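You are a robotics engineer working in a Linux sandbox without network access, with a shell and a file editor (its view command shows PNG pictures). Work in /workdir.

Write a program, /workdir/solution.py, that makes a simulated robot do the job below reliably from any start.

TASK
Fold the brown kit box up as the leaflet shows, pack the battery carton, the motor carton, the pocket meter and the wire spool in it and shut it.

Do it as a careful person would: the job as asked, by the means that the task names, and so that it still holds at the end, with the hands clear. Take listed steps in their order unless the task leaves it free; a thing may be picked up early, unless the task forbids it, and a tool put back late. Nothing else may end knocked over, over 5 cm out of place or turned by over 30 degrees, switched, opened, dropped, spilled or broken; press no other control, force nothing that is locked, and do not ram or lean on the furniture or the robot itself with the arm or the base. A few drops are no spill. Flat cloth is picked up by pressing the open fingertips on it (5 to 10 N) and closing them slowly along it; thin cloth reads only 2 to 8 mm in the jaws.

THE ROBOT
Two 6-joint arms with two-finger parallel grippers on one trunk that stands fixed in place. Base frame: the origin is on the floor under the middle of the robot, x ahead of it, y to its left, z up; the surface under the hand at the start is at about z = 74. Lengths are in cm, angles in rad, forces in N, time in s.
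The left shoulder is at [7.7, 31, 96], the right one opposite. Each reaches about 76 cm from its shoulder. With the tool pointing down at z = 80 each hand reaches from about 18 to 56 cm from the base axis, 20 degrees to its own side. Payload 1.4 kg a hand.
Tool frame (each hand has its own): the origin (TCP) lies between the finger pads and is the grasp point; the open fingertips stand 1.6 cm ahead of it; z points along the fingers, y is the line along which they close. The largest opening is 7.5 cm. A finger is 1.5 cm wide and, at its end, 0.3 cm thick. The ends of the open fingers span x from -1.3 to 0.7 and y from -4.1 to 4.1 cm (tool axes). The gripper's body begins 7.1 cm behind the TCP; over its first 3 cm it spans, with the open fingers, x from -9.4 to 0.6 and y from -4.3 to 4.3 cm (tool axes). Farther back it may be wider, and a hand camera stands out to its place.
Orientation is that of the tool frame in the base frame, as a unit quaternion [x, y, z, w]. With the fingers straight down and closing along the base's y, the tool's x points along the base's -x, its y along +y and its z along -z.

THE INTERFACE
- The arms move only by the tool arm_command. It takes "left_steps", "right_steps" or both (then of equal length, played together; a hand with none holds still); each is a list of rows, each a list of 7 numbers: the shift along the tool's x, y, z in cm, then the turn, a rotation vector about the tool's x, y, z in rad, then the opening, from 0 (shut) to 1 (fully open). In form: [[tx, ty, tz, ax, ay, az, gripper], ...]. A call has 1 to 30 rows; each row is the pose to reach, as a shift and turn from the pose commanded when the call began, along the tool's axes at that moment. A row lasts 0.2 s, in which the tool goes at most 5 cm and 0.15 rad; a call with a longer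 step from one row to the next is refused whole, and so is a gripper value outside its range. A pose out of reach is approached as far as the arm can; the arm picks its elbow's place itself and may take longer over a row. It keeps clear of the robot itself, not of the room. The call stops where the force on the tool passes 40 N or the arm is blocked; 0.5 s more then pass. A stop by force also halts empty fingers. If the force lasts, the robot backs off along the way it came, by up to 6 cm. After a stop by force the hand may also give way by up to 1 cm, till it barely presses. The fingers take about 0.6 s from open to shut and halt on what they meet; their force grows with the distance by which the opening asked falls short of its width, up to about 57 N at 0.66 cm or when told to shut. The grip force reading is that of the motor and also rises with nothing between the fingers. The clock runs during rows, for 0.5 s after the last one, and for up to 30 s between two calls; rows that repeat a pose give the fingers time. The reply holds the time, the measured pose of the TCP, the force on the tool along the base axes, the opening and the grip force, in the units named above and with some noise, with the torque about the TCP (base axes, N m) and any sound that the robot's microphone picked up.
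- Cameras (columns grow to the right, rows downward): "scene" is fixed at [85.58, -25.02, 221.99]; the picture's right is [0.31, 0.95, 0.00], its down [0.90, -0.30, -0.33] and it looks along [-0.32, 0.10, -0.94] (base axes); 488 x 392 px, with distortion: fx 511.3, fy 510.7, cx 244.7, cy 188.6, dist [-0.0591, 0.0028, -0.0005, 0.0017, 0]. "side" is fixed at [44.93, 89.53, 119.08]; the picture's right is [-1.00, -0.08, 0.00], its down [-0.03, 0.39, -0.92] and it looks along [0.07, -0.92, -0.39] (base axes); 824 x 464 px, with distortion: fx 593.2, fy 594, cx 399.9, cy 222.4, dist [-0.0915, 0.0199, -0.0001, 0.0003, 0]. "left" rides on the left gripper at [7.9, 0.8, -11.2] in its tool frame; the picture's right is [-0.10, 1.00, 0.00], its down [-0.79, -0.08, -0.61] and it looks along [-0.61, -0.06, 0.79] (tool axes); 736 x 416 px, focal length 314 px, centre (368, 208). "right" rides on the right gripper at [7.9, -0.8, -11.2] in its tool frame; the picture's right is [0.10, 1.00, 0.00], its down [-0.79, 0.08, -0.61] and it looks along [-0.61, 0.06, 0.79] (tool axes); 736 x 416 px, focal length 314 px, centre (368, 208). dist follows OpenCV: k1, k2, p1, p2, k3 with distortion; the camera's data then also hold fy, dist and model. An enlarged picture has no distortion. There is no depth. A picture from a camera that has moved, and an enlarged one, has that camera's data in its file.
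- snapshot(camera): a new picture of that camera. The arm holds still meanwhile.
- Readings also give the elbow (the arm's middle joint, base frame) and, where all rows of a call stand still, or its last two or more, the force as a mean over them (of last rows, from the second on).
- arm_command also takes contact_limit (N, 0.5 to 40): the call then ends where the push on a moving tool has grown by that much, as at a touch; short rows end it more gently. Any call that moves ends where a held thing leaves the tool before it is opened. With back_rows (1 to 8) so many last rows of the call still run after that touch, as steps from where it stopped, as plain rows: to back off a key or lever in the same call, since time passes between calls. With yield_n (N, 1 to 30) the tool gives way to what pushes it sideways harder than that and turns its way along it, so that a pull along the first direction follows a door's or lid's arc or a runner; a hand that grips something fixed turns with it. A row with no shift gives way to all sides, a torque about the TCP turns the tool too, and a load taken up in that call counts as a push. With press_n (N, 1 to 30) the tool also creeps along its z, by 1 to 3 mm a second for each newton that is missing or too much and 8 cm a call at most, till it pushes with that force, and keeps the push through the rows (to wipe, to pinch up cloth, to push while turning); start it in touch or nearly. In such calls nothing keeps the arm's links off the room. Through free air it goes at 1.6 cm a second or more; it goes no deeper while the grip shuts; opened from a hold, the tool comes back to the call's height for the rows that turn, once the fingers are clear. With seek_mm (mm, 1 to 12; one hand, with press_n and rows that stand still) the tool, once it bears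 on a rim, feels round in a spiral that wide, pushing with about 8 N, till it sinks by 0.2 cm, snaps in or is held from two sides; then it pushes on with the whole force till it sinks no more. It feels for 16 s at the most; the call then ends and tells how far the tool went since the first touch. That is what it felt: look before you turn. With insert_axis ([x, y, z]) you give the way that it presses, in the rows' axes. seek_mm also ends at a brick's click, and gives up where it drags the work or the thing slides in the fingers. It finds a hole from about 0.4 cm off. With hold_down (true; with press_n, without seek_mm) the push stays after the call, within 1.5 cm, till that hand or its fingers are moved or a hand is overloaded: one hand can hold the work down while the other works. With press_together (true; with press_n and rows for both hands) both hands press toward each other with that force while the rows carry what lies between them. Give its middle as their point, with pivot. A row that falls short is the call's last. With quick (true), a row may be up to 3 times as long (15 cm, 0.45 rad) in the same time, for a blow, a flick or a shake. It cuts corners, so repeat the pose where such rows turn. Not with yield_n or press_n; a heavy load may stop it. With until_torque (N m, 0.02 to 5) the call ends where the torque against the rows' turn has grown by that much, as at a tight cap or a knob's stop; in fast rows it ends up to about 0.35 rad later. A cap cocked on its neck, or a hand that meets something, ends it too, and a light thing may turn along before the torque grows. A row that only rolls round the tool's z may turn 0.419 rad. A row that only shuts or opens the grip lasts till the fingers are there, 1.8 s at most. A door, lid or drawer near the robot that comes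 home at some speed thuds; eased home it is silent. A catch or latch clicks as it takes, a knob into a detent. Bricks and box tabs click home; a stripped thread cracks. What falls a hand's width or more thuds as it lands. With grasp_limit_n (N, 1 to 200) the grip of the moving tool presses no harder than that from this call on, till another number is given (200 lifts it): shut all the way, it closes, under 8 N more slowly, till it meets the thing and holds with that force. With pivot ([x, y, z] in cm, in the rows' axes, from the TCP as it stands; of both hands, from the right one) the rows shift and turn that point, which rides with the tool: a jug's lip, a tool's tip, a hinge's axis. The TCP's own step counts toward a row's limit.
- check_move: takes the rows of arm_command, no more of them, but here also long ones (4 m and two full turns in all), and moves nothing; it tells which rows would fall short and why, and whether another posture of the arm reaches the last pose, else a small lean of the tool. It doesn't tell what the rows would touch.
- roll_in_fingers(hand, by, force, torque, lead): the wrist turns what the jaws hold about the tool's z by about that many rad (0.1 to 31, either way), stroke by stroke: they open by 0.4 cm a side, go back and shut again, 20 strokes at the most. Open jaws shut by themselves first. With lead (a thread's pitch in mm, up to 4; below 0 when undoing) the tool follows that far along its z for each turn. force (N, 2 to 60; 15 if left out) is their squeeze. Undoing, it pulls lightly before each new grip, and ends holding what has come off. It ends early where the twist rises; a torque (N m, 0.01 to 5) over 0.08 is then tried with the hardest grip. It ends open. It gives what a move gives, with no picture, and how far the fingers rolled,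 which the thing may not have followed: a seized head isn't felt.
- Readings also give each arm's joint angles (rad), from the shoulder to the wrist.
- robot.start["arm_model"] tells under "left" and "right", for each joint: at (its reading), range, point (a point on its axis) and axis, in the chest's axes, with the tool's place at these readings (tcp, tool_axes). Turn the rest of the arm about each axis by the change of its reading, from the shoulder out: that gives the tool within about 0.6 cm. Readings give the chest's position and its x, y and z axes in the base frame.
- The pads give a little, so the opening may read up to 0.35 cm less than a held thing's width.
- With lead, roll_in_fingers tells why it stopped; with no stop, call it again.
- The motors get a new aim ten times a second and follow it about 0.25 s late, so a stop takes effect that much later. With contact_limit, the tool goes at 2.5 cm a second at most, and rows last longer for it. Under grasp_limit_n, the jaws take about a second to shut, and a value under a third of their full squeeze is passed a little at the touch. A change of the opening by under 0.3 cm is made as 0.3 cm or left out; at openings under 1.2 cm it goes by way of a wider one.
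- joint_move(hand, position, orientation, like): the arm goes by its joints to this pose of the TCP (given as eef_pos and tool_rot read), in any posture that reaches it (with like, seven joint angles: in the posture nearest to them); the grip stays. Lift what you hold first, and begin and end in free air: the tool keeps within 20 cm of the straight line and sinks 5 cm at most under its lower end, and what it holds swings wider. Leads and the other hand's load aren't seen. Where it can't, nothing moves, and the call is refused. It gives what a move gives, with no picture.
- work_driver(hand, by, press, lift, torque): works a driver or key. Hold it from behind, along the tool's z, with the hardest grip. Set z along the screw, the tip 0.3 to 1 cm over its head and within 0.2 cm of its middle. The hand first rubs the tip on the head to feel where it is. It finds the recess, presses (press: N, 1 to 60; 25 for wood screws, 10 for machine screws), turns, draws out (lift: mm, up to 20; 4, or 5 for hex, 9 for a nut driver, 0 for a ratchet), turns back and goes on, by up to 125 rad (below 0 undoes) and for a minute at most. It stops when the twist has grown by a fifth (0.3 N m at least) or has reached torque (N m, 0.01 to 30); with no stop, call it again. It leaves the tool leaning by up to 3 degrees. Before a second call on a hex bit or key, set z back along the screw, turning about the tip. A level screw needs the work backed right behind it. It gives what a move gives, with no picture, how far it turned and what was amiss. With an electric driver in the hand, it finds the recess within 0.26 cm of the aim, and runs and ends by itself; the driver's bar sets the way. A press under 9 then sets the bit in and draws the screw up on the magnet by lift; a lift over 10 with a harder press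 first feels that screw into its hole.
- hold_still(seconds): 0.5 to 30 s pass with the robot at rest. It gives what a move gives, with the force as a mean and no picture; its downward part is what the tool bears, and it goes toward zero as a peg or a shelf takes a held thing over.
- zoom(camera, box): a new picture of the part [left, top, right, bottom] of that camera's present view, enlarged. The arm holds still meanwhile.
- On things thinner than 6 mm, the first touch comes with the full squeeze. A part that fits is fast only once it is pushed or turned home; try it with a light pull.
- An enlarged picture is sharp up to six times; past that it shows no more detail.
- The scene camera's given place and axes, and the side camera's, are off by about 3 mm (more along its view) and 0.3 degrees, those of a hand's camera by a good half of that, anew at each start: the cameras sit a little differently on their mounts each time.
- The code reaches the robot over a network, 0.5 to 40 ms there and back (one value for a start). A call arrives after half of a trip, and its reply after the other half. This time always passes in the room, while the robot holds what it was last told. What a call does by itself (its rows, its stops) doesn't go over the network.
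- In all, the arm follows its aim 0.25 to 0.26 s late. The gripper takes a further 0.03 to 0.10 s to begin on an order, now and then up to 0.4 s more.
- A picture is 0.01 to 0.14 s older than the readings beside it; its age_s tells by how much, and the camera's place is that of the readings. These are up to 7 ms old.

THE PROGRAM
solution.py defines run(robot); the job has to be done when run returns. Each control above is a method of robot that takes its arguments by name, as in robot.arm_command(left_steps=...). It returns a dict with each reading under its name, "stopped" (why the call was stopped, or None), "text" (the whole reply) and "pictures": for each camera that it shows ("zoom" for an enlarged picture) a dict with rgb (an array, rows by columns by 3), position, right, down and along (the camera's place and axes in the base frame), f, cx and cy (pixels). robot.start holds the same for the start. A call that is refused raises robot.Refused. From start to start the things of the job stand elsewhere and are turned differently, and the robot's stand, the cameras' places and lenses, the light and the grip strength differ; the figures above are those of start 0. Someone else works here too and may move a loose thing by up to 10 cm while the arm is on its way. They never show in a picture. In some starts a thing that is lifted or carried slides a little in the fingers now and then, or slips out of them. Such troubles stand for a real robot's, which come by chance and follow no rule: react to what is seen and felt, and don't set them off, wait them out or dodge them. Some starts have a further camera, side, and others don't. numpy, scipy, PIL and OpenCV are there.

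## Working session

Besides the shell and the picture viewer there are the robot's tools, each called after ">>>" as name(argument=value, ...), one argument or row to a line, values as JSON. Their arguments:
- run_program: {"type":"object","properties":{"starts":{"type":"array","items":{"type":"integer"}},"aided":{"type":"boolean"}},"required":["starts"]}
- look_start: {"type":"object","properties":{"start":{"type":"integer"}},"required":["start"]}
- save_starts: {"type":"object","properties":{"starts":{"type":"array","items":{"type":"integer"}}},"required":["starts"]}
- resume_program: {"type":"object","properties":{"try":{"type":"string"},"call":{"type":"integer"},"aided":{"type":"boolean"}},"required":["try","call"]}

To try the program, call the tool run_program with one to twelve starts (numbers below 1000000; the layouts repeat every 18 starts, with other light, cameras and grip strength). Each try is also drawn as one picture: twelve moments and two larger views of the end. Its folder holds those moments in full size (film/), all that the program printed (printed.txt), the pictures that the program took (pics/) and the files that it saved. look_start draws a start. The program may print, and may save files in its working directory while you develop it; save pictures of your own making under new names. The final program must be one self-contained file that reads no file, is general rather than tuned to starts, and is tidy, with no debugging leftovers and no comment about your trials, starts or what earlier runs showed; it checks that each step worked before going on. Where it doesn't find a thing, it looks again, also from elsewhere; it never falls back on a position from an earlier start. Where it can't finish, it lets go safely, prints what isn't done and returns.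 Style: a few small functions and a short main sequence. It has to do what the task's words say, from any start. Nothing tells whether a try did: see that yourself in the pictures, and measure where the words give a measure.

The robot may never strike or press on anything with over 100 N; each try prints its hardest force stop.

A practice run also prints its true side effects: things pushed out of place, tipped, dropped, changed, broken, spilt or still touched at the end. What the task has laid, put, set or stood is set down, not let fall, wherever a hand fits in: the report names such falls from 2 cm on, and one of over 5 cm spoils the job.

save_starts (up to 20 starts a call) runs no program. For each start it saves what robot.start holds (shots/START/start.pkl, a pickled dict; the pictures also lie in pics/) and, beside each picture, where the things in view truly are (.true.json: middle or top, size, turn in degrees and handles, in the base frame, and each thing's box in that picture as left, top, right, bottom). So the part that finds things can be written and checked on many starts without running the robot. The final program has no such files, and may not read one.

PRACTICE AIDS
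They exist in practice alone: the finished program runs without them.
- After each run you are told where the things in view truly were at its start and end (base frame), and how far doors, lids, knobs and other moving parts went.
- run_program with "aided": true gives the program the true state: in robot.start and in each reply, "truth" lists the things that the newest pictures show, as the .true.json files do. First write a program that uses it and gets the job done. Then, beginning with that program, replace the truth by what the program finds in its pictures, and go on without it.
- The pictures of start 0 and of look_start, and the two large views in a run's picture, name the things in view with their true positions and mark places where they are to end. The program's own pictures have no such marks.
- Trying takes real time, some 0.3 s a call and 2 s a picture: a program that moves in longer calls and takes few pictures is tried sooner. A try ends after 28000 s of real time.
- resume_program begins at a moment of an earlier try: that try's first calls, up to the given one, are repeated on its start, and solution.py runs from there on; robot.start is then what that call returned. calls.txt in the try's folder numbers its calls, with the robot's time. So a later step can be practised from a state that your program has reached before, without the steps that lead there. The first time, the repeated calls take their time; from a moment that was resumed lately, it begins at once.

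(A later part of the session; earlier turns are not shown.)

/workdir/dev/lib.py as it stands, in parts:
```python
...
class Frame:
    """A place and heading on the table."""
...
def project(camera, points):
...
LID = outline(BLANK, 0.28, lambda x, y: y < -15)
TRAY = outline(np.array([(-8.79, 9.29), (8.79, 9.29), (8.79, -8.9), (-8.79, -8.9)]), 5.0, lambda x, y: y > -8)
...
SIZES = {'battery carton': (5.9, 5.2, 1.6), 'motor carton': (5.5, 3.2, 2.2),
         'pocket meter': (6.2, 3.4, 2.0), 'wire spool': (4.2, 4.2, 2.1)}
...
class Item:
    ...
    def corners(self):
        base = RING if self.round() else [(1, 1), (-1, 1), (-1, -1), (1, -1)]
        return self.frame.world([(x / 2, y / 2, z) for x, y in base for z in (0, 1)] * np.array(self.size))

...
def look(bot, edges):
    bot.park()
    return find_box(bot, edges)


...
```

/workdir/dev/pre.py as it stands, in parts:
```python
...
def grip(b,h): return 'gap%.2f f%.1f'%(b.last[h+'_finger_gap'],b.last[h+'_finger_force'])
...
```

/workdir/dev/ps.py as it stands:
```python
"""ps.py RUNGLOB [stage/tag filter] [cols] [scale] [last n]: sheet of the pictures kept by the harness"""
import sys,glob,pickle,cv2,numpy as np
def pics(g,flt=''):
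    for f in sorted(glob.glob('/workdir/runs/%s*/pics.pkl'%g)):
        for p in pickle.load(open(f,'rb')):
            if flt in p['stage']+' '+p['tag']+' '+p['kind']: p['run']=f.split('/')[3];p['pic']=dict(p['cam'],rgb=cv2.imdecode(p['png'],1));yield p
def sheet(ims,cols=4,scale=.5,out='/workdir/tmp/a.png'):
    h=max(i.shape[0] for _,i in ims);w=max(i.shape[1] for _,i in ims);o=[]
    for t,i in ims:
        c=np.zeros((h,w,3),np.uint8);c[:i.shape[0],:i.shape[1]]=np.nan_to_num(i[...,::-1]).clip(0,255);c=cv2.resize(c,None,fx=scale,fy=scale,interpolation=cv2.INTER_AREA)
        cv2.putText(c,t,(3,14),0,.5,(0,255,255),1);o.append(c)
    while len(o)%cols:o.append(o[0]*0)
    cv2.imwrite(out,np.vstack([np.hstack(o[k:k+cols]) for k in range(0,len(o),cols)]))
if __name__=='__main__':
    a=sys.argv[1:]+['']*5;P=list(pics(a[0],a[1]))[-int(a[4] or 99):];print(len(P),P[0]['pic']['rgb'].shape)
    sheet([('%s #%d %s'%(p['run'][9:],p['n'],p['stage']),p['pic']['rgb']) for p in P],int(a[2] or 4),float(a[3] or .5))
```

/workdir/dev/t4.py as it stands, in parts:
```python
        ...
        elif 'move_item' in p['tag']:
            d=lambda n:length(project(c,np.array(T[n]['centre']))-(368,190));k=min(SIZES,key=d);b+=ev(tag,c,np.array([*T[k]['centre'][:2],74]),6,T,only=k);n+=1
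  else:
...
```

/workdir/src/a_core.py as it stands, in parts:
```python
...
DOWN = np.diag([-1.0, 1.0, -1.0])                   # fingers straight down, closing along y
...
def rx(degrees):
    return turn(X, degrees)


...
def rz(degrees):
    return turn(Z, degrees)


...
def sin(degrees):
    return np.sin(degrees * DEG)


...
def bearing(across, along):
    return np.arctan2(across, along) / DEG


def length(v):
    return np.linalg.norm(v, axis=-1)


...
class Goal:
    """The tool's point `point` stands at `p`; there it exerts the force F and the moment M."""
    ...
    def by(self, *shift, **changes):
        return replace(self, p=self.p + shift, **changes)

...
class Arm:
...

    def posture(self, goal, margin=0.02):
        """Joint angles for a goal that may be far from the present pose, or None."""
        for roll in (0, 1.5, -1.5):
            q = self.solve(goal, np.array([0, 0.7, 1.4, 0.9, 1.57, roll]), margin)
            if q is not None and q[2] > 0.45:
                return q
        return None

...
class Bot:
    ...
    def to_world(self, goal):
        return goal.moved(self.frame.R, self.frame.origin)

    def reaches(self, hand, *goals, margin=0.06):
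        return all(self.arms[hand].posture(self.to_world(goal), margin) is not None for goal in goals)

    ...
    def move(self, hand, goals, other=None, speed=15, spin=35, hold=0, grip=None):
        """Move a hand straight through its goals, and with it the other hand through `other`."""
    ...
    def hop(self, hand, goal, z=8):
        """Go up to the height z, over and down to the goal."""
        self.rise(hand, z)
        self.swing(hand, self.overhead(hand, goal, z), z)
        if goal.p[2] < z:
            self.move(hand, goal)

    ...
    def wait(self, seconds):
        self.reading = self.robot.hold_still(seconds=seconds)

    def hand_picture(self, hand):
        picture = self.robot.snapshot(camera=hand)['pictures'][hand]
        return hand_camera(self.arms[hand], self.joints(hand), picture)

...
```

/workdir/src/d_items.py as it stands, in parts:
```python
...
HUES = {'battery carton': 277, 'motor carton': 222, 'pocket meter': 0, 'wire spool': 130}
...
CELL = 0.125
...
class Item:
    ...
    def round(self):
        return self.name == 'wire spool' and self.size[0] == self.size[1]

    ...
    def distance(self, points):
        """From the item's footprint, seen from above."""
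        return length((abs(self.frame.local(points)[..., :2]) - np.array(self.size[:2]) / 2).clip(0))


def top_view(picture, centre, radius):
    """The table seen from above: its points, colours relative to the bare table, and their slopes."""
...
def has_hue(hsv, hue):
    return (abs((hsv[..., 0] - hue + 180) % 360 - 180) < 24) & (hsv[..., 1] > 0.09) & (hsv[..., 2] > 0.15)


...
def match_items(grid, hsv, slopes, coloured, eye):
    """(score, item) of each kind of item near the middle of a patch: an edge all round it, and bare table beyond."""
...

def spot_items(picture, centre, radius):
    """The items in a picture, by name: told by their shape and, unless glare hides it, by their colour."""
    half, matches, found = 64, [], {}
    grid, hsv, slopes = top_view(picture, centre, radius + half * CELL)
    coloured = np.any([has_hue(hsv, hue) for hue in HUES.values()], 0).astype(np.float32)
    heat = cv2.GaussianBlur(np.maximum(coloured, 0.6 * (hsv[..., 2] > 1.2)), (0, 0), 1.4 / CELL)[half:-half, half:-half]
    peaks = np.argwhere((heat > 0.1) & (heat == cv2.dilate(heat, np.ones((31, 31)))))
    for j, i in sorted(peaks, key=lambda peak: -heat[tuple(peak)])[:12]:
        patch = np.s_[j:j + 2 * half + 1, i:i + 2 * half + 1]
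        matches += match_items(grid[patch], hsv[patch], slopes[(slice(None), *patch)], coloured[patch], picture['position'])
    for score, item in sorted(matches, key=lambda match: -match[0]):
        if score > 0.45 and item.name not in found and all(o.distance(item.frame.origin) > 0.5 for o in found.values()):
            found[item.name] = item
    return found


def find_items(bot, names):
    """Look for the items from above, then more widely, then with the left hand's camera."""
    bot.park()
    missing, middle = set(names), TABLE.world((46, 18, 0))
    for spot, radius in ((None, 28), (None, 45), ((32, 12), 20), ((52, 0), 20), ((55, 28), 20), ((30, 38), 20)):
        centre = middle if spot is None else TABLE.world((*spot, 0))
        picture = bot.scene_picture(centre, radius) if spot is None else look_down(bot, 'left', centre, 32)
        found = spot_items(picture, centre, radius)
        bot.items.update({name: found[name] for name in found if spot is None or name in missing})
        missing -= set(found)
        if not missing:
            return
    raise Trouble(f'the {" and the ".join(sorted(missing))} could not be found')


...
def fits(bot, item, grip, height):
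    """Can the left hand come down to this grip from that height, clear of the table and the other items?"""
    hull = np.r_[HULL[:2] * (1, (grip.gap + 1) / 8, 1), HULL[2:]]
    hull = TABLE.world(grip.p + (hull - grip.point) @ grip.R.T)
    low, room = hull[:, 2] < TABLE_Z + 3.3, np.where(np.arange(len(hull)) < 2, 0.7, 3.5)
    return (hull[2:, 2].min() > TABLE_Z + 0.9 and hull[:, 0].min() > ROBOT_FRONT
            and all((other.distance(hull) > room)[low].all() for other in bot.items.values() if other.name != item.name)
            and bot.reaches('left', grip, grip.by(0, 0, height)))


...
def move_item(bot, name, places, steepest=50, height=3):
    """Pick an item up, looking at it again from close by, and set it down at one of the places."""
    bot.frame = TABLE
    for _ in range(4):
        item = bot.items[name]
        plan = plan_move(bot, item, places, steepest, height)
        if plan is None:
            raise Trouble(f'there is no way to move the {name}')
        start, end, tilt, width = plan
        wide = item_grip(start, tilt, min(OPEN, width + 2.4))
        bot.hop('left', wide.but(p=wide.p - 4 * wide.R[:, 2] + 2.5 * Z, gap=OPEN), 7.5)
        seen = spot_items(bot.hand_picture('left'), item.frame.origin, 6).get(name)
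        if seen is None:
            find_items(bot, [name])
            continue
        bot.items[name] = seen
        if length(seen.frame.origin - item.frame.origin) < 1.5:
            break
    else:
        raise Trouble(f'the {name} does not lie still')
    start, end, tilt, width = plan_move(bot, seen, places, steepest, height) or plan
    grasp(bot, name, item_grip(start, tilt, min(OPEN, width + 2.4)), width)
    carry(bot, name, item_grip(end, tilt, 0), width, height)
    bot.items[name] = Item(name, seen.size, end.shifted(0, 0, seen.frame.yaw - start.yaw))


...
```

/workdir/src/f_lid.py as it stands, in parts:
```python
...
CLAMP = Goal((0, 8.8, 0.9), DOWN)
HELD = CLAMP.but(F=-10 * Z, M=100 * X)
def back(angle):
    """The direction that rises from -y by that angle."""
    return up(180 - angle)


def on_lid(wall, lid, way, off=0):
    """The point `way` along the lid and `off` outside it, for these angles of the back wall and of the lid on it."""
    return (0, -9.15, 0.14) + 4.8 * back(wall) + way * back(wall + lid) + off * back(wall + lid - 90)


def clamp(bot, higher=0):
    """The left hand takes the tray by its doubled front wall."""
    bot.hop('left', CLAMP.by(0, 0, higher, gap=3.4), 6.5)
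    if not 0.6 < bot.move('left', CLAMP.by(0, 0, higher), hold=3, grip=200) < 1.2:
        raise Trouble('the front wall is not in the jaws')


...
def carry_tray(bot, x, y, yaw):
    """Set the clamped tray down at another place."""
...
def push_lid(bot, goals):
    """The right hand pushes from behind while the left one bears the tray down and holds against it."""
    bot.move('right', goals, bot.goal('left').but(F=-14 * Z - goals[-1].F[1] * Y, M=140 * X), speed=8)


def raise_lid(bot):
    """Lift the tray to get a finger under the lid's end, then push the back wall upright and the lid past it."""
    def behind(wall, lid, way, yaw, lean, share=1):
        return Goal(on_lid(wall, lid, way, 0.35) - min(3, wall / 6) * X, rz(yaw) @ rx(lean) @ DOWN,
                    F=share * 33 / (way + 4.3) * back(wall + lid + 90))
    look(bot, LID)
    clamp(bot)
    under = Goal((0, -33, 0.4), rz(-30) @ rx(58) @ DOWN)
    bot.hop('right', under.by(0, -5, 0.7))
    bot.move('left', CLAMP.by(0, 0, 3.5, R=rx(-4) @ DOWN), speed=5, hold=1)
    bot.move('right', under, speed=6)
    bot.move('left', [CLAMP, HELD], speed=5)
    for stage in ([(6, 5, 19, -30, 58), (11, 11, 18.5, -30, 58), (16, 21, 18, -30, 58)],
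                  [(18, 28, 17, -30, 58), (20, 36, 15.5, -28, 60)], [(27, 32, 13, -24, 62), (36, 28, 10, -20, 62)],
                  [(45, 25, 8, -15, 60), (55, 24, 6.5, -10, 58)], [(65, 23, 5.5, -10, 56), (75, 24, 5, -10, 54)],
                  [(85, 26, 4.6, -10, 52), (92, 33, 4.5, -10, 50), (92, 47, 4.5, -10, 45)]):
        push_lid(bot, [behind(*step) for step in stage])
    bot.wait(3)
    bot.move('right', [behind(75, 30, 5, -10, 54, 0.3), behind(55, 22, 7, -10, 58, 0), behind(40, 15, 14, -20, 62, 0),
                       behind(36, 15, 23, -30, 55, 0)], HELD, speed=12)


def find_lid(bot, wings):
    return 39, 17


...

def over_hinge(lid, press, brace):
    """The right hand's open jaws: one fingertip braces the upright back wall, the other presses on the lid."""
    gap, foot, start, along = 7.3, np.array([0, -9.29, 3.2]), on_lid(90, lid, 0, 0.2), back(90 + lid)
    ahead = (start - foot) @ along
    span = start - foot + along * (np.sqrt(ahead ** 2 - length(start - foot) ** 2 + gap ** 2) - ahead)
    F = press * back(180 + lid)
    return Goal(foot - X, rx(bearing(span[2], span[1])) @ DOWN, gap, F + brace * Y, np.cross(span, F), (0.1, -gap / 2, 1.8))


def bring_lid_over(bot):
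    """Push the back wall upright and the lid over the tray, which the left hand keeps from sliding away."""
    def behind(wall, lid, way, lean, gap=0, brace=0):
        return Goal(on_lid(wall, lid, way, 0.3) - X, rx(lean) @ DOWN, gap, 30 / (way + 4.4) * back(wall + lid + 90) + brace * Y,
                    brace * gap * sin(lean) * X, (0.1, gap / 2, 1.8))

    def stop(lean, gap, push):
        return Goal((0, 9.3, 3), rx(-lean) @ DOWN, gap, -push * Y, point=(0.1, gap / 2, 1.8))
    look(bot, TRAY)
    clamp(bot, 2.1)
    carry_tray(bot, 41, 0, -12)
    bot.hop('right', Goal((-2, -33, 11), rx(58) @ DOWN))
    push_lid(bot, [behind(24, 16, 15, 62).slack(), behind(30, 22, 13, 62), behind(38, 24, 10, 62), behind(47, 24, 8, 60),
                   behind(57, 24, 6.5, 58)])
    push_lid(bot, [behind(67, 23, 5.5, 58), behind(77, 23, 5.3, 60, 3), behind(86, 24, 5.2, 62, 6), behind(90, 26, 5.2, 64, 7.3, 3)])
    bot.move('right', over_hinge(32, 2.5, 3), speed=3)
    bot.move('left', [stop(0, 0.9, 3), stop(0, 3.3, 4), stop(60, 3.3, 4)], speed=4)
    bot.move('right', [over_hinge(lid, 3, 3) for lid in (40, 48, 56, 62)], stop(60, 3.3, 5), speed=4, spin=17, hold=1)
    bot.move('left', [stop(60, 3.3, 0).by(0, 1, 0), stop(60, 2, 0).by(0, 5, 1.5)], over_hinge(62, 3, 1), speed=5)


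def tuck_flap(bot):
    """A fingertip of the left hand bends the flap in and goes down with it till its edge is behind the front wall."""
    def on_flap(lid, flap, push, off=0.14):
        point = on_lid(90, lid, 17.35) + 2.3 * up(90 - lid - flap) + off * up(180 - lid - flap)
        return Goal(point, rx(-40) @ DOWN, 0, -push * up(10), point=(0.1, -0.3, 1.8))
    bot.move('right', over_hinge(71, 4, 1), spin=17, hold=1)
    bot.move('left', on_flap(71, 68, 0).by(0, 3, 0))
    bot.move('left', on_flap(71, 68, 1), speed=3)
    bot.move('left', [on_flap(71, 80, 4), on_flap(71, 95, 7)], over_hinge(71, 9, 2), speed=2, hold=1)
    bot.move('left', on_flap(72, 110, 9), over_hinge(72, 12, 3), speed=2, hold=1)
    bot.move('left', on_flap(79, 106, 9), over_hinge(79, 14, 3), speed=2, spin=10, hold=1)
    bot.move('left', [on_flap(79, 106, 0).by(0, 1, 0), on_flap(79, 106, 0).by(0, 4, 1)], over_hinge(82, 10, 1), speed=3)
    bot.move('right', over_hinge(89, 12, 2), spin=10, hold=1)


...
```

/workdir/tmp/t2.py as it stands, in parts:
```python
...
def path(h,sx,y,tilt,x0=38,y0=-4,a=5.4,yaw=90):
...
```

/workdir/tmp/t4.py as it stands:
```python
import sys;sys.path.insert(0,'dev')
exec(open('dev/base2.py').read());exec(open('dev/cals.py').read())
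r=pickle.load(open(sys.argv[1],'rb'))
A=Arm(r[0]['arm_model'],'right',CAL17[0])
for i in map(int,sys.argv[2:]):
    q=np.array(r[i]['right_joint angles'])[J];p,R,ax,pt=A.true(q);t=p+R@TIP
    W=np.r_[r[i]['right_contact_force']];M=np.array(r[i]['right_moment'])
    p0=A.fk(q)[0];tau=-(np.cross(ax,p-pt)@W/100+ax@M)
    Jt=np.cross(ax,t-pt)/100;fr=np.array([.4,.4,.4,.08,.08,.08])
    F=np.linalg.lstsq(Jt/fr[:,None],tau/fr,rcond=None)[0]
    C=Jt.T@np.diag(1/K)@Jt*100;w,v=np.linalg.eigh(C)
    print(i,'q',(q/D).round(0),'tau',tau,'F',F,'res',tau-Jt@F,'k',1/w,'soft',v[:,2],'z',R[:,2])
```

```bash
cd /workdir; python3 - <<'E'
s=open('src/d_items.py').read()
a=s.index("def spot_items"); b=s.index("def find_items")
s=s[:a]+'''def spot_items(picture, centre, radius):
    """The items in a picture, by name: told by their shape and, unless glare hides it, by their colour."""
    half, matches, found = 64, [], {}
    grid, hsv, slopes = top_view(picture, centre, radius + half * CELL)
    masks = np.array([has_hue(hsv, hue) for hue in HUES.values()] + [hsv[..., 2] > 1.2], np.float32)
    peaks = {(round(radius / CELL),) * 2}
    for mask in masks if radius else ():
        heat = cv2.GaussianBlur(mask, (0, 0), 1.4 / CELL)[half:-half, half:-half]
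        tops = np.argwhere((heat > 0.1) & (heat == cv2.dilate(heat, np.ones((31, 31)))))
        peaks.update(sorted(map(tuple, tops), key=lambda top: -heat[top])[:3])
    for j, i in peaks:
        patch = np.s_[..., j:j + 2 * half + 1, i:i + 2 * half + 1]
        matches += match_items(grid[patch[1:]], hsv[patch[1:]], slopes[(*patch, slice(None))], masks[:-1][patch].max(0),
                               picture['position'])
    for score, item in sorted(matches, key=lambda match: -match[0]):
        if score > 0.45 and item.name not in found and all(o.distance(item.frame.origin) > 0.5 for o in found.values()):
            found[item.name] = item
    return found


'''+s[b:]
s=s.replace("spot_items(bot.hand_picture('left'), item.frame.origin, 6)","spot_items(bot.hand_picture('left'), item.frame.origin, 0)")
s=s.replace("and bot.reaches('left', grip, grip.by(0, 0, height)))","and bot.reaches('left', grip, grip.by(0, 0, height), elbow=0.75))")
open('src/d_items.py','w').write(s)
s=open('src/a_core.py').read()
s=s.replace("def posture(self, goal, margin=0.02):","def posture(self, goal, margin=0.02, elbow=0.45):").replace("if q is not None and q[2] > 0.45:","if q is not None and q[2] > elbow:")
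s=s.replace("""    def reaches(self, hand, *goals, margin=0.06):
        return all(self.arms[hand].posture(self.to_world(goal), margin) is not None for goal in goals)""","""    def reaches(self, hand, *goals, margin=0.06, elbow=0.55):
        return all(self.arms[hand].posture(self.to_world(goal), margin, elbow) is not None for goal in goals)""")
open('src/a_core.py','w').write(s)

s=open('src/f_lid.py').read()
a=s.index("def raise_lid"); b=s.index("def find_lid")
s=s[:a]+'''def raise_lid(bot):
    """Lift the tray to get a finger under the lid's end, then draw the lid and the back wall up past upright."""
    def behind(slope, push=1.5):
        wall, way = 0.63 * slope, np.interp(slope, (0, 50, 115), (18.7, 18.3, 19.8))
        point = on_lid(wall, slope - wall, way, 0.35 + 3.3 * sin(max(0, 49 - slope)))
        return Goal(point, rz(slope / 6 - 30) @ rx(58) @ DOWN, F=push * (back(slope + 90) + back(slope)))
    look(bot, LID)
    clamp(bot)
    under = Goal((0, -33, 0.4), rz(-30) @ rx(58) @ DOWN)
    bot.hop('right', under.by(0, -5, 0.7))
    bot.move('left', CLAMP.by(0, 0, 3.5, R=rx(-4) @ DOWN), speed=5, hold=1)
    bot.move('right', under, speed=6)
    bot.move('left', [CLAMP, HELD], speed=5)
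    for slopes in ((15, 25, 35, 45), (55, 65, 75, 85), (95, 105, 115)):
        push_lid(bot, [behind(slope) for slope in slopes])
    bot.wait(3)
    bot.move('right', [behind(slope, 0) for slope in range(105, 34, -14)] + [behind(35, 0).by(0, -5, 2)], HELD, speed=12)


'''+s[b:]
a=s.index("def over_hinge"); b=s.index("def tuck_flap")
s=s[:a]+'''def over_hinge(lid, press, brace):
    """The right hand's open jaws: one fingertip braces the upright back wall, the other presses on the lid."""
    foot = np.array([0, -9.29, 4])
    span, F = on_lid(90, lid, 6.3, 0.2) - foot, press * back(180 + lid)
    return Goal(foot - X, rx(bearing(span[2], span[1])) @ DOWN, length(span), F + brace * Y, np.cross(span, F),
                (0.1, -length(span) / 2, 1.8))


def bring_lid_over(bot):
    """Push the back wall upright and the lid over the tray, which the left hand keeps from sliding away."""
    def behind(wall, push):
        return Goal(on_lid(wall, 0, -0.95, 0.14) - X, rx(np.interp(wall, (40, 90), (65, 76))) @ DOWN, 0,
                    push * back(wall + 90), point=(0.1, 0, 1.8))

    def stop(lean, gap, push):
        return Goal((0, 9.3, 3), rx(-lean) @ DOWN, gap, -push * Y, point=(0.1, gap / 2, 1.8))
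    look(bot, TRAY)
    clamp(bot, 2.1)
    carry_tray(bot, 41, 0, -12)
    bot.hop('right', behind(37, 0).by(0, -20, 1))
    bot.move('right', behind(37, 0).by(0, -2, 0))
    push_lid(bot, [behind(wall, wall / 12) for wall in (37, 50, 63, 76, 90)])
    push_lid(bot, [over_hinge(15, 0, 7), over_hinge(24, 2, 5)])
    bot.move('left', [stop(0, 0.9, 5), stop(0, 3.3, 5), stop(60, 3.3, 5)], speed=4)
    bot.move('right', [over_hinge(lid, 3, 3) for lid in (32, 40, 48, 56, 62)], stop(60, 3.3, 5), speed=4, spin=17, hold=1)
    bot.move('left', [stop(60, 3.3, 0).by(0, 1, 0), stop(60, 2, 0).by(0, 5, 1.5)], over_hinge(62, 3, 1), speed=5)


'''+s[b:]
open('src/f_lid.py','w').write(s)
E
sed -i "s/np.array(\[\*T\[k\]\['centre'\]\[:2\],74\]),6,T/np.array([*T[k]['centre'][:2],74])+(.6,-.5,0),0,T/" dev/t4.py
./B final;  python3 dev/dry2.py fold_far_side shut 37 39;  python3 dev/t4.py 082,083,089 clear_table; python3 dev/t4.py;./B none 089 raise_lid
```

```text
37.0 pinch_side plate2.4; fold_ear plate2.4; roll_front_over arm1.0:1154 ; raise_lid lim0.12 r J4:1240 ; fold_wing plate1.9
39.0 roll_front_over arm1.0:1154 ; raise_lid lim0.12 r J4:1240 ; fold_wing plate1.9
083/3 #139 left |- 0.1s
083/3 #142 left |poc 1.0,0.1 y-2 0.1s
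083/3 #145 left |wir 1.1,0.2 y0 0.1s
083/3 #173 scene |bat 0.2,0.2 y0 |mot 0.2,0.1 y0 |- |wir 0.2,0.1 y0 0.5s
083/3 #174 scene |bat 0.2,0.1 y0 |mot 0.1,0.1 y0 |- |wir 0.3,0.1 y0 0.5s
089/3 #137 left |- 0.1s
089/3 #140 left |poc 1.4,0.1 y-2 0.1s
7 bad of 179
1 |bat 0.0,0.2 y0 |- |poc -0.1,0.0 y0 |wir 0.3,0.1 y0 0.8s
2 |bat 0.7,-1.4 y-2 |mot 0.2,0.2 y2 |poc -0.1,0.4 y-2 |wir 0.1,0.1 y0 0.7s
6 |bat 0.2,0.4 y2 |- |poc 0.2,0.2 y-1 |wir 0.2,0.2 y0 0.9s
11 |- |mot -0.1,-0.2 y-1 |poc -0.1,-0.2 y0 |wir 0.0,-0.3 y0 1.0s
17 |bat 0.2,-0.1 y-3 |mot 0.0,0.1 y1 |poc 0.1,-0.0 y0 |- 0.8s
5 bad of 72
089_start10 None
089_start11 371
089_start3 None
```

```bash
cd /workdir; cat > tmp/s.py <<'E'
import sys;sys.path.insert(0,'/workdir/dev')
import lib,ps
from lib import *
ims=[]
for g,n in(('089_start3',137),('089_start3',140),('089_start3',124),('083_start3',145)):
    for p in ps.pics(g):
        if p['n']==n:
            c=p['pic'];im=c['rgb'].copy()
            for k in SIZES:
                t=p['truth'][k];it=Item(k,SIZES[k],Frame(*t['centre'][:2],t['yaw']))
                for q in project(c,it.corners()): cv2.circle(im,tuple(q.round().astype(int).tolist()),1,(255,255,0),-1)
            ims.append((str(n),im[:300,100:636]));print(c['position'].round(1),c['along'].round(2))
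ps.sheet(ims,2,1)
E
python3 tmp/s.py; grep -E "^left|^right" runs/089_start3/log.txt
```

```text
[48.7 29.5 94.4] [ 0.54 -0.35 -0.77]
[65.  27.7 95.1] [-0.26 -0.4  -0.88]
[34.8  7.6 94. ] [ 0.61  0.11 -0.79]
[47.8 28.6 93.9] [ 0.56 -0.27 -0.79]
left [[-0.4, 0.8, -1.2, 6.4, 1.2, -0.1], [0.0, 0.1, 1.5, 0.0, 0.4, 0.0], [0.0, -0.5, 0.1, 4.4, -1.0, -1.0], [-0.6, -2.9, -0.1, 1.4, 0.3, -0.1]]
right [[0.3, -1.4, 1.1, -3.6, -0.9, 0.1], [-0.0, 1.2, -0.9, 0.7, 0.4, -0.0], [-0.4, -0.8, 0.0, -1.1, -1.2, -0.3], [-0.2, 0.0, -0.2, -1.0, 0.0, -0.3]]
```

View /workdir/tmp/a.png

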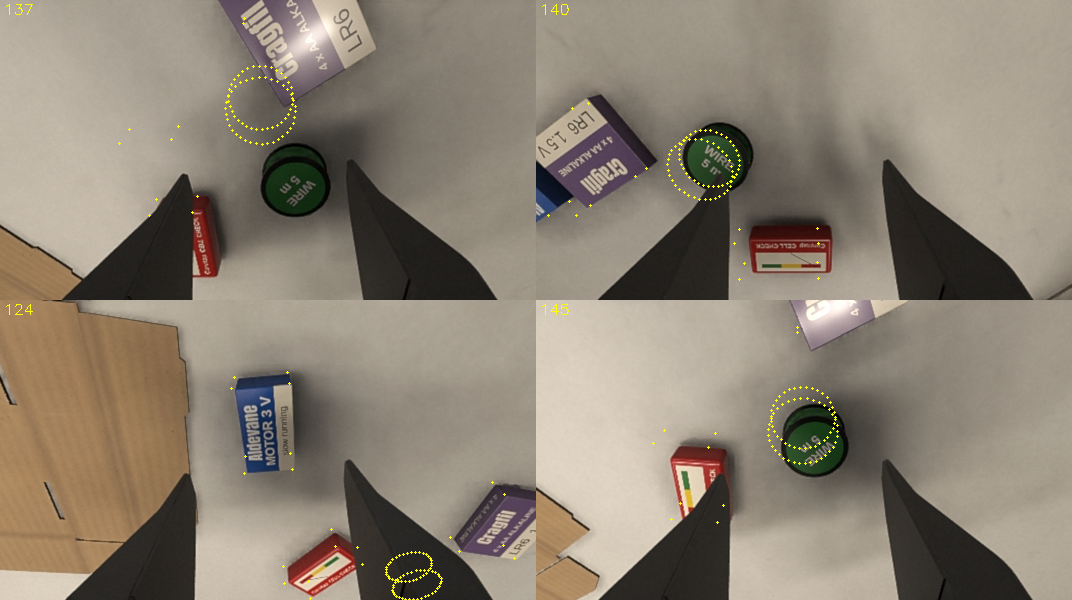

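```bash
cd /workdir; sed -n '134,142p' runs/089_start3/calls.txt | cut -c1-200; ls runs/089_start3/pics | tail -6; python3 - <<'E'
import sys,glob,json;sys.path.insert(0,'/workdir/dev')
import ps,numpy as np
for p in ps.pics('089_start3','move_item'): print(p['n'],{k:(np.round(v,2).tolist() if k in('position','along','age_s') else '') for k,v in p['cam'].items()})
for f in sorted(glob.glob('runs/089_start3/pics/*left.json'))[-2:]: print(open(f).read()[:500])
E
```

```text
134 186.2 s arm_command
135 186.2 s zoom
136 190.1 s arm_command
137 190.1 s snapshot
138 193.3 s arm_command
139 196.8 s arm_command
140 196.8 s snapshot
141 198.0 s arm_command
142 201.1 s arm_command
159_zoom.json
159_zoom.png
162_left.json
162_left.png
165_left.json
165_left.png
110 {'position': [41.43, 26.87, 93.95], 'right': '', 'down': '', 'along': [-0.2, -0.59, -0.79], 'f': '', 'cx': '', 'cy': '', 'age_s': 0.03}
124 {'position': [34.82, 7.6, 94.04], 'right': '', 'down': '', 'along': [0.61, 0.11, -0.79], 'f': '', 'cx': '', 'cy': '', 'age_s': 0.04}
137 {'position': [48.73, 29.48, 94.39], 'right': '', 'down': '', 'along': [0.54, -0.35, -0.77], 'f': '', 'cx': '', 'cy': '', 'age_s': 0.05}
140 {'position': [65.05, 27.73, 95.14], 'right': '', 'down': '', 'along': [-0.26, -0.4, -0.88], 'f': '', 'cx': '', 'cy': '', 'age_s': 0.03}
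{"position": [48.2, 29.1, 93.8], "right": [0.5625, 0.8258, 0.0398], "down": [0.5592, -0.4156, 0.7173], "along": [0.6089, -0.3813, -0.6956], "f": 314.4, "cx": 368.0, "cy": 208.0, "age_s": 0.049}
{"position": [63.72, 27.17, 95.92], "right": [0.8436, -0.5277, 0.099], "down": [-0.5096, -0.729, 0.457], "along": [-0.169, -0.4361, -0.8839], "f": 314.4, "cx": 368.0, "cy": 208.0, "age_s": 0.029}
```

```bash
cd /workdir && ls && wc -l src/*.py && cat src/a_core.py
```

```text
B
L
V
dev
mk
pics
runs
shots
solution.py
src
start0
tmp
  374 src/a_core.py
  177 src/b_see.py
  106 src/c_cal.py
  219 src/d_items.py
  301 src/e_fold.py
  191 src/f_lid.py
    1 src/g_main.py
 1369 total
"""Fold the kit box as the leaflet shows, pack the four things in it and shut it.

Lengths are in cm, forces in N, moments in N cm and angles in degrees. Goals are given in a frame
that stands on the table. The box's frame has its origin in the middle of the floor, y toward the
front wall and x toward the side that is far from the robot.
"""
from dataclasses import dataclass, field, replace

import cv2
import numpy as np
from scipy.optimize import least_squares
from scipy.spatial.transform import Rotation

DEG = np.pi / 180
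X, Y, Z = np.eye(3)
TABLE_Z = 74.0
DOWN = np.diag([-1.0, 1.0, -1.0])                   # fingers straight down, closing along y
TIP = (0.1, 0.0, 1.8)                               # between the fingertips, in the tool's frame
OPEN = 7.5
BLOCKED = 9.2                                       # a command much farther than this from the hand counts as blocked
JOINTS = [0, 1, 3, 4, 5, 6]
STIFFNESS = np.array([80, 80, 80, 10, 10, 10.0])    # of the joints, N m per rad
HULL = np.array([(0, 4, 1.8), (0, -4, 1.8), (-9.4, 4.3, -7), (-9.4, -4.3, -7), (0.6, 4.3, -7),
                 (0.6, -4.3, -7), (10, 0, -11), (-7.5, 0, -17), (-4.4, 0, -20)])
PARK = {'left': (25, 51, 20), 'right': (25, -52, 20)}


class Trouble(Exception):
    """A step did not come out as it should."""


# ---------------------------------------------------------------- geometry

def turn(axis, degrees=1 / DEG):
    return cv2.Rodrigues(np.asarray(axis, float) * degrees * DEG)[0]


def rx(degrees):
    return turn(X, degrees)


def ry(degrees):
    return turn(Y, degrees)


def rz(degrees):
    return turn(Z, degrees)


def rotvec(R):
    return Rotation.from_matrix(R).as_rotvec()


def sin(degrees):
    return np.sin(degrees * DEG)


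def cos(degrees):
    return np.cos(degrees * DEG)


def bearing(across, along):
    return np.arctan2(across, along) / DEG


def length(v):
    return np.linalg.norm(v, axis=-1)


class Frame:
    """A place and heading on the table."""

    def __init__(self, x, y, yaw):
        self.x, self.y, self.yaw = x, y, yaw
        self.origin, self.R = np.array([x, y, TABLE_Z]), rz(yaw)

    def world(self, p):
        return self.origin + np.asarray(p, float) @ self.R.T

    def local(self, p):
        return (p - self.origin) @ self.R

    def shifted(self, x, y, yaw=0):
        return Frame(*self.world((x, y, 0))[:2], self.yaw + yaw)

    def near(self, other, distance, degrees):
        return length(self.origin - other.origin) < distance and abs(self.yaw - other.yaw) < degrees


TABLE = Frame(0, 0, 0)


@dataclass
class Goal:
    """The tool's point `point` stands at `p`; there it exerts the force F and the moment M."""
    p: np.ndarray
    R: np.ndarray
    gap: float = 0.0
    F: np.ndarray = field(default=(0, 0, 0))
    M: np.ndarray = field(default=(0, 0, 0))
    point: np.ndarray = field(default=TIP)

    def __post_init__(self):
        self.p, self.F, self.M, self.point = (np.array(v, float) for v in (self.p, self.F, self.M, self.point))

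    def but(self, **changes):
        return replace(self, **changes)

    def by(self, *shift, **changes):
        return replace(self, p=self.p + shift, **changes)

    def slack(self, **changes):
        return replace(self, F=(0, 0, 0), M=(0, 0, 0), **changes)

    def above(self, z):
        return self.slack(p=(*self.p[:2], max(z, self.p[2])))

    def about(self, point):
        """The same goal, told for another point of the tool."""
        d = self.R @ (point - self.point)
        return replace(self, p=self.p + d, M=self.M - np.cross(d, self.F), point=point)

    def moved(self, R, shift):
        return replace(self, p=R @ self.p + shift, R=R @ self.R, F=R @ self.F, M=R @ self.M)


# ---------------------------------------------------------------- arms

class Arm:
    """Kinematics of one arm, with the errors that the calibration finds."""

    def __init__(self, hand, start):
        model, chest = start['arm_model'][hand], np.array(start['chest position'])
        self.zero, self.limits = np.array(model['at'])[JOINTS], np.array(model['range'])[JOINTS]
        self.points, self.axes = np.array(model['point'])[JOINTS] + chest, np.array(model['axis'])[JOINTS]
        self.axes /= length(self.axes)[:, None]
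        self.tcp = np.array(model['tcp']) + chest
        self.tool = Rotation.from_matrix(np.array(model['tool_axes']).T).as_matrix()
        self.errors = np.zeros((4, 6))      # joint offsets, sag, the stand's pose, the camera's mount
        self.q = self.sent = self.zero      # the goal's joint angles, and those last commanded
        self.trim = np.zeros(6)             # added to the command against the joints' friction
        self.goal = Goal(self.tcp, self.tool, OPEN, point=(0, 0, 0))

    def nominal(self, q):
        """The TCP's place and axes as they would be read, and the joints' axes and places."""
        R, t, axes, points = np.eye(3), np.zeros(3), [], []
        for axis, point, angle in zip(self.axes, self.points, q - self.zero):
            axes.append(R @ axis)
            points.append(R @ point + t)
            Q = turn(axis * angle)
            R, t = R @ Q, t + R @ (point - Q @ point)
        return R @ self.tcp + t, R @ self.tool, np.array(axes), np.array(points)

    def weight(self, q):
        """Rough torque of the arm's own weight on each joint."""
        p, R, axes, points = self.nominal(q)
        centres = [*(points[1:4] + points[2:5]) / 2, p + R @ (-4.4, 0, -10)]
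        torque = np.zeros(6)
        for centre, kg, n in zip(centres, (1.47, 0.98, 0.5, 1.0), (2, 3, 4, 6)):
            d = centre - points[:n]
            torque[:n] += 0.0981 * kg * (axes[:n, 1] * d[:, 0] - axes[:n, 0] * d[:, 1])
        return torque

    def actual(self, q):
        """Like `nominal`, but where the hand truly is."""
        offset, sag, stand, _ = self.errors
        p, R, axes, points = self.nominal(q + DEG * (offset + sag * self.weight(q) * (1, .1, .1, 1, 1, 1)))
        Q = turn(stand[:3], 1)
        return self.points[0] + Q @ (p - self.points[0]) + stand[3:] / 2, Q @ R, axes, points

    def solve(self, goal, q, margin=0.02):
        """Joint angles near q for a goal in the base frame, or None."""
        for _ in range(40):
            p, R, axes, points = self.actual(q)
            error = np.r_[goal.p - goal.R @ goal.point - p, 20 * rotvec(goal.R @ R.T)]
            if length(error) < 0.01:
                break
            J = np.vstack([np.cross(axes, p - points).T, 20 * axes.T])
            step = np.linalg.solve(J.T @ J + 0.5 * np.eye(6), J.T @ error)
            q = np.clip(q + step * min(1, 0.4 / abs(step).max()), *(self.limits + (margin, -margin)).T)
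        return q if length(error) < 0.3 else None

    def posture(self, goal, margin=0.02, elbow=0.45):
        """Joint angles for a goal that may be far from the present pose, or None."""
        for roll in (0, 1.5, -1.5):
            q = self.solve(goal, np.array([0, 0.7, 1.4, 0.9, 1.57, roll]), margin)
            if q is not None and q[2] > elbow:
                return q
        return None

    def command(self, q, goal):
        """Joint angles to command so that the soft joints exert the goal's force and moment."""
        p, _, axes, points = self.actual(q)
        push = (np.cross(axes, goal.p - points) @ goal.F + axes @ goal.M) / 100 / STIFFNESS
        return q + self.trim + push * min(1, BLOCKED / (length(self.actual(q + push)[0] - p) + 1e-9))

    def hull(self, q):
        p, R = self.actual(q)[:2]
        return p + HULL @ R.T

    def rows(self, path):
        """Rows of arm_command for a list of (joint angles, gap)."""
        p0, R0 = self.nominal(self.sent)[:2]
        poses = [(*self.nominal(step[:6])[:2], step[6]) for step in path]
        self.sent = path[-1][:6]
        return [np.r_[(p - p0) @ R0, rotvec(R0.T @ R), np.clip(gap / OPEN, 0, 1)].tolist() for p, R, gap in poses]

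    def rows_needed(self, q0, q1, cm=4.6, rad=0.14):
        (p0, R0), (p1, R1) = self.nominal(q0[:6])[:2], self.nominal(q1[:6])[:2]
        return int(np.ceil(max(1, length(p1 - p0) / cm, length(rotvec(R0.T @ R1)) / rad)))


class Bot:
    """Moves the hands to goals in `frame` and takes pictures."""

    def __init__(self, robot):
        self.robot, self.reading, self.heard = robot, robot.start, ''
        self.arms = {hand: Arm(hand, robot.start) for hand in ('left', 'right')}
        self.frame = self.box = TABLE
        self.scene_error = np.eye(3), np.zeros(3)
        self.items = {}

    def joints(self, hand):
        return np.array(self.reading[hand + '_joint angles'])[JOINTS]

    def gap(self, hand):
        return self.reading[hand + '_finger_gap']

    def goal(self, hand):
        """The hand's last goal, in the present frame."""
        return self.arms[hand].goal.moved(self.frame.R.T, self.frame.local(0))

    def where(self, hand, point=None):
        """Where a point of the tool (by default the last goal's) truly is, in the present frame."""
        p, R = self.arms[hand].actual(self.joints(hand))[:2]
        return self.frame.local(p + R @ (self.arms[hand].goal.point if point is None else point))

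    def to_world(self, goal):
        return goal.moved(self.frame.R, self.frame.origin)

    def reaches(self, hand, *goals, margin=0.06, elbow=0.55):
        return all(self.arms[hand].posture(self.to_world(goal), margin, elbow) is not None for goal in goals)

    def line(self, hand, goals, speed, spin):
        """(joint angles, goal) for every 0.2 s of a straight way through the goals."""
        arm = self.arms[hand]
        a, q, path = arm.goal, arm.q, []
        for b in map(self.to_world, goals if isinstance(goals, list) else [goals]):
            a = a.about(b.point)
            twist = rotvec(a.R.T @ b.R)
            n = max(1, length(b.p - a.p) * 5 / speed, length(twist) * 5 / spin / DEG, length(b.F - a.F) / 4)
            for t in np.linspace(0, 1, int(np.ceil(n)) + 1)[1:]:
                mix = {k: (1 - t) * getattr(a, k) + t * getattr(b, k) for k in ('p', 'gap', 'F', 'M')}
                goal = b.but(R=a.R @ turn(twist * t), **mix)
                q = arm.solve(goal, q)
                if q is None:
                    raise Trouble(f'the {hand} hand cannot reach {goal.p.round(1)}')
                path.append((q, goal))
            a = b
        return path

    def move(self, hand, goals, other=None, speed=15, spin=35, hold=0, grip=None):
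        """Move a hand straight through its goals, and with it the other hand through `other`."""
        paths = {hand: self.line(hand, goals, speed, spin)}
        if other is not None:
            paths[opposite(hand)] = self.line(opposite(hand), other, speed, spin)
        n = max(map(len, paths.values()))
        self.play({h: [path[min(len(path), -(-k * len(path) // n)) - 1] for k in range(1, n + hold + 1)]
                   for h, path in paths.items()}, grip)
        return self.gap(hand)

    def play(self, paths, grip=None):
        steps = {h: [np.r_[self.arms[h].sent, self.arms[h].goal.gap]] for h in paths}
        for stage in zip(*paths.values()):
            ends = {h: np.r_[self.arms[h].command(q, goal), goal.gap] for h, (q, goal) in zip(paths, stage)}
            n = max(self.arms[h].rows_needed(steps[h][-1], ends[h]) for h in paths)
            for h in paths:
                steps[h] += list(np.linspace(steps[h][-1], ends[h], n + 1)[1:])
        for h in paths:
            self.arms[h].q, self.arms[h].goal = paths[h][-1]
        for row in range(1, len(steps[h]), 30):
            rows = {h + '_steps': self.arms[h].rows(steps[h][row:row + 30]) for h in paths}
            self.reading = self.robot.arm_command(**rows, **({'grasp_limit_n': grip} if grip else {}))
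            self.heard += ''.join(line for line in self.reading['text'].split('\n') if 'heard' in line)
            if self.reading['stopped'] or 'out of reach' in self.reading['text']:
                return self.halted(paths, grip)

    def halted(self, paths, grip):
        """After a stop the command is where the hand stands. Card that slips off a pad is no cause to give up."""
        stop = self.reading['stopped'] or 'a pose was out of reach'
        for h in paths:
            arm = self.arms[h]
            arm.q = arm.sent = self.joints(h)
            arm.goal = Goal(*arm.actual(arm.q)[:2], arm.goal.gap, point=(0, 0, 0))
        if 'left the tool' not in stop:
            raise Trouble(stop)
        behind = sum(length(np.array([q for q, _ in path]) - self.arms[h].q) for h, path in paths.items())
        self.play({h: path[behind.argmin():] + path[-1:] for h, path in paths.items()}, grip)

    def swing(self, hand, goal, floor=0):
        """Go to a goal through free air by the joints, with the fingertips not below `floor`."""
        arm, goal = self.arms[hand], self.to_world(goal)
        start, end = arm.goal.about(goal.point), arm.posture(goal)
        if end is None:
            raise Trouble(f'the {hand} hand cannot reach {goal.p.round(1)}')
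        arm.trim, path = np.zeros(6), []
        for t in np.linspace(0, 1, arm.rows_needed(arm.q, end, 3.5, 0.125) + 1)[1:]:
            q = arm.q + t * (end - arm.q)
            p, R = arm.actual(q)[:2]
            step = Goal(p + R @ goal.point, R, start.gap + t * (goal.gap - start.gap), point=goal.point)
            lifted = arm.solve(step.above(TABLE_Z + floor), q)
            path.append((q if lifted is None else lifted, step))
        self.play({hand: path + [(end, goal)]})

    def overhead(self, hand, goal, z):
        """The goal raised to the height z, and drawn in toward the shoulder if the arm needs that."""
        inward = (self.frame.local(self.arms[hand].points[0]) - goal.p) * (1, 1, 0)
        for cm in (0, 1, 2, 3, 5, 8):
            raised = goal.above(z).by(*cm * inward / length(inward))
            if self.reaches(hand, raised, margin=0.03):
                return raised
        return goal.above(z)

    def rise(self, hand, z):
        here = self.goal(hand).about(np.array(TIP))
        if here.p[2] < z - 0.3:
            self.move(hand, [here.slack(), self.overhead(hand, here, z)])

    def hop(self, hand, goal, z=8):
        """Go up to the height z, over and down to the goal."""
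        self.rise(hand, z)
        self.swing(hand, self.overhead(hand, goal, z), z)
        if goal.p[2] < z:
            self.move(hand, goal)

    def settle(self, hand, within=0.2):
        """Take out what the joints' friction leaves between a free hand and its goal."""
        arm = self.arms[hand]
        for _ in range(2):
            if length(self.where(hand) - self.goal(hand).p) < within:
                break
            arm.trim = np.clip(arm.trim + 0.8 * (arm.q - self.joints(hand)), -0.04, 0.04)
            self.move(hand, self.goal(hand))

    def park(self, *hands):
        frame, self.frame = self.frame, TABLE
        for hand in hands or self.arms:
            if length(self.goal(hand).about(np.array(TIP)).p - PARK[hand]) > 1:
                self.rise(hand, 9)
                self.swing(hand, Goal(PARK[hand], DOWN, self.arms[hand].goal.gap), 9)
        self.frame = frame

    def wait(self, seconds):
        self.reading = self.robot.hold_still(seconds=seconds)

    def hand_picture(self, hand):
        picture = self.robot.snapshot(camera=hand)['pictures'][hand]
        return hand_camera(self.arms[hand], self.joints(hand), picture)

    def scene_picture(self, centre, radius):
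        """An enlarged picture from above of the table round `centre`."""
        camera = self.robot.start['pictures']['scene']
        height, width = camera['rgb'].shape[:2]
        half = min(radius * camera['f'] / ((centre - camera['position']) @ camera['along']), height / 2 - 1)
        half = np.array([half * width / height, half])
        middle = np.clip(project(camera, centre), half, (width, height) - half)
        box = np.r_[middle - half, middle + half].astype(int).tolist()
        return moved_camera(self.robot.zoom(camera='scene', box=box)['pictures']['zoom'], *self.scene_error)


def opposite(hand):
    return 'left' if hand == 'right' else 'right'
```

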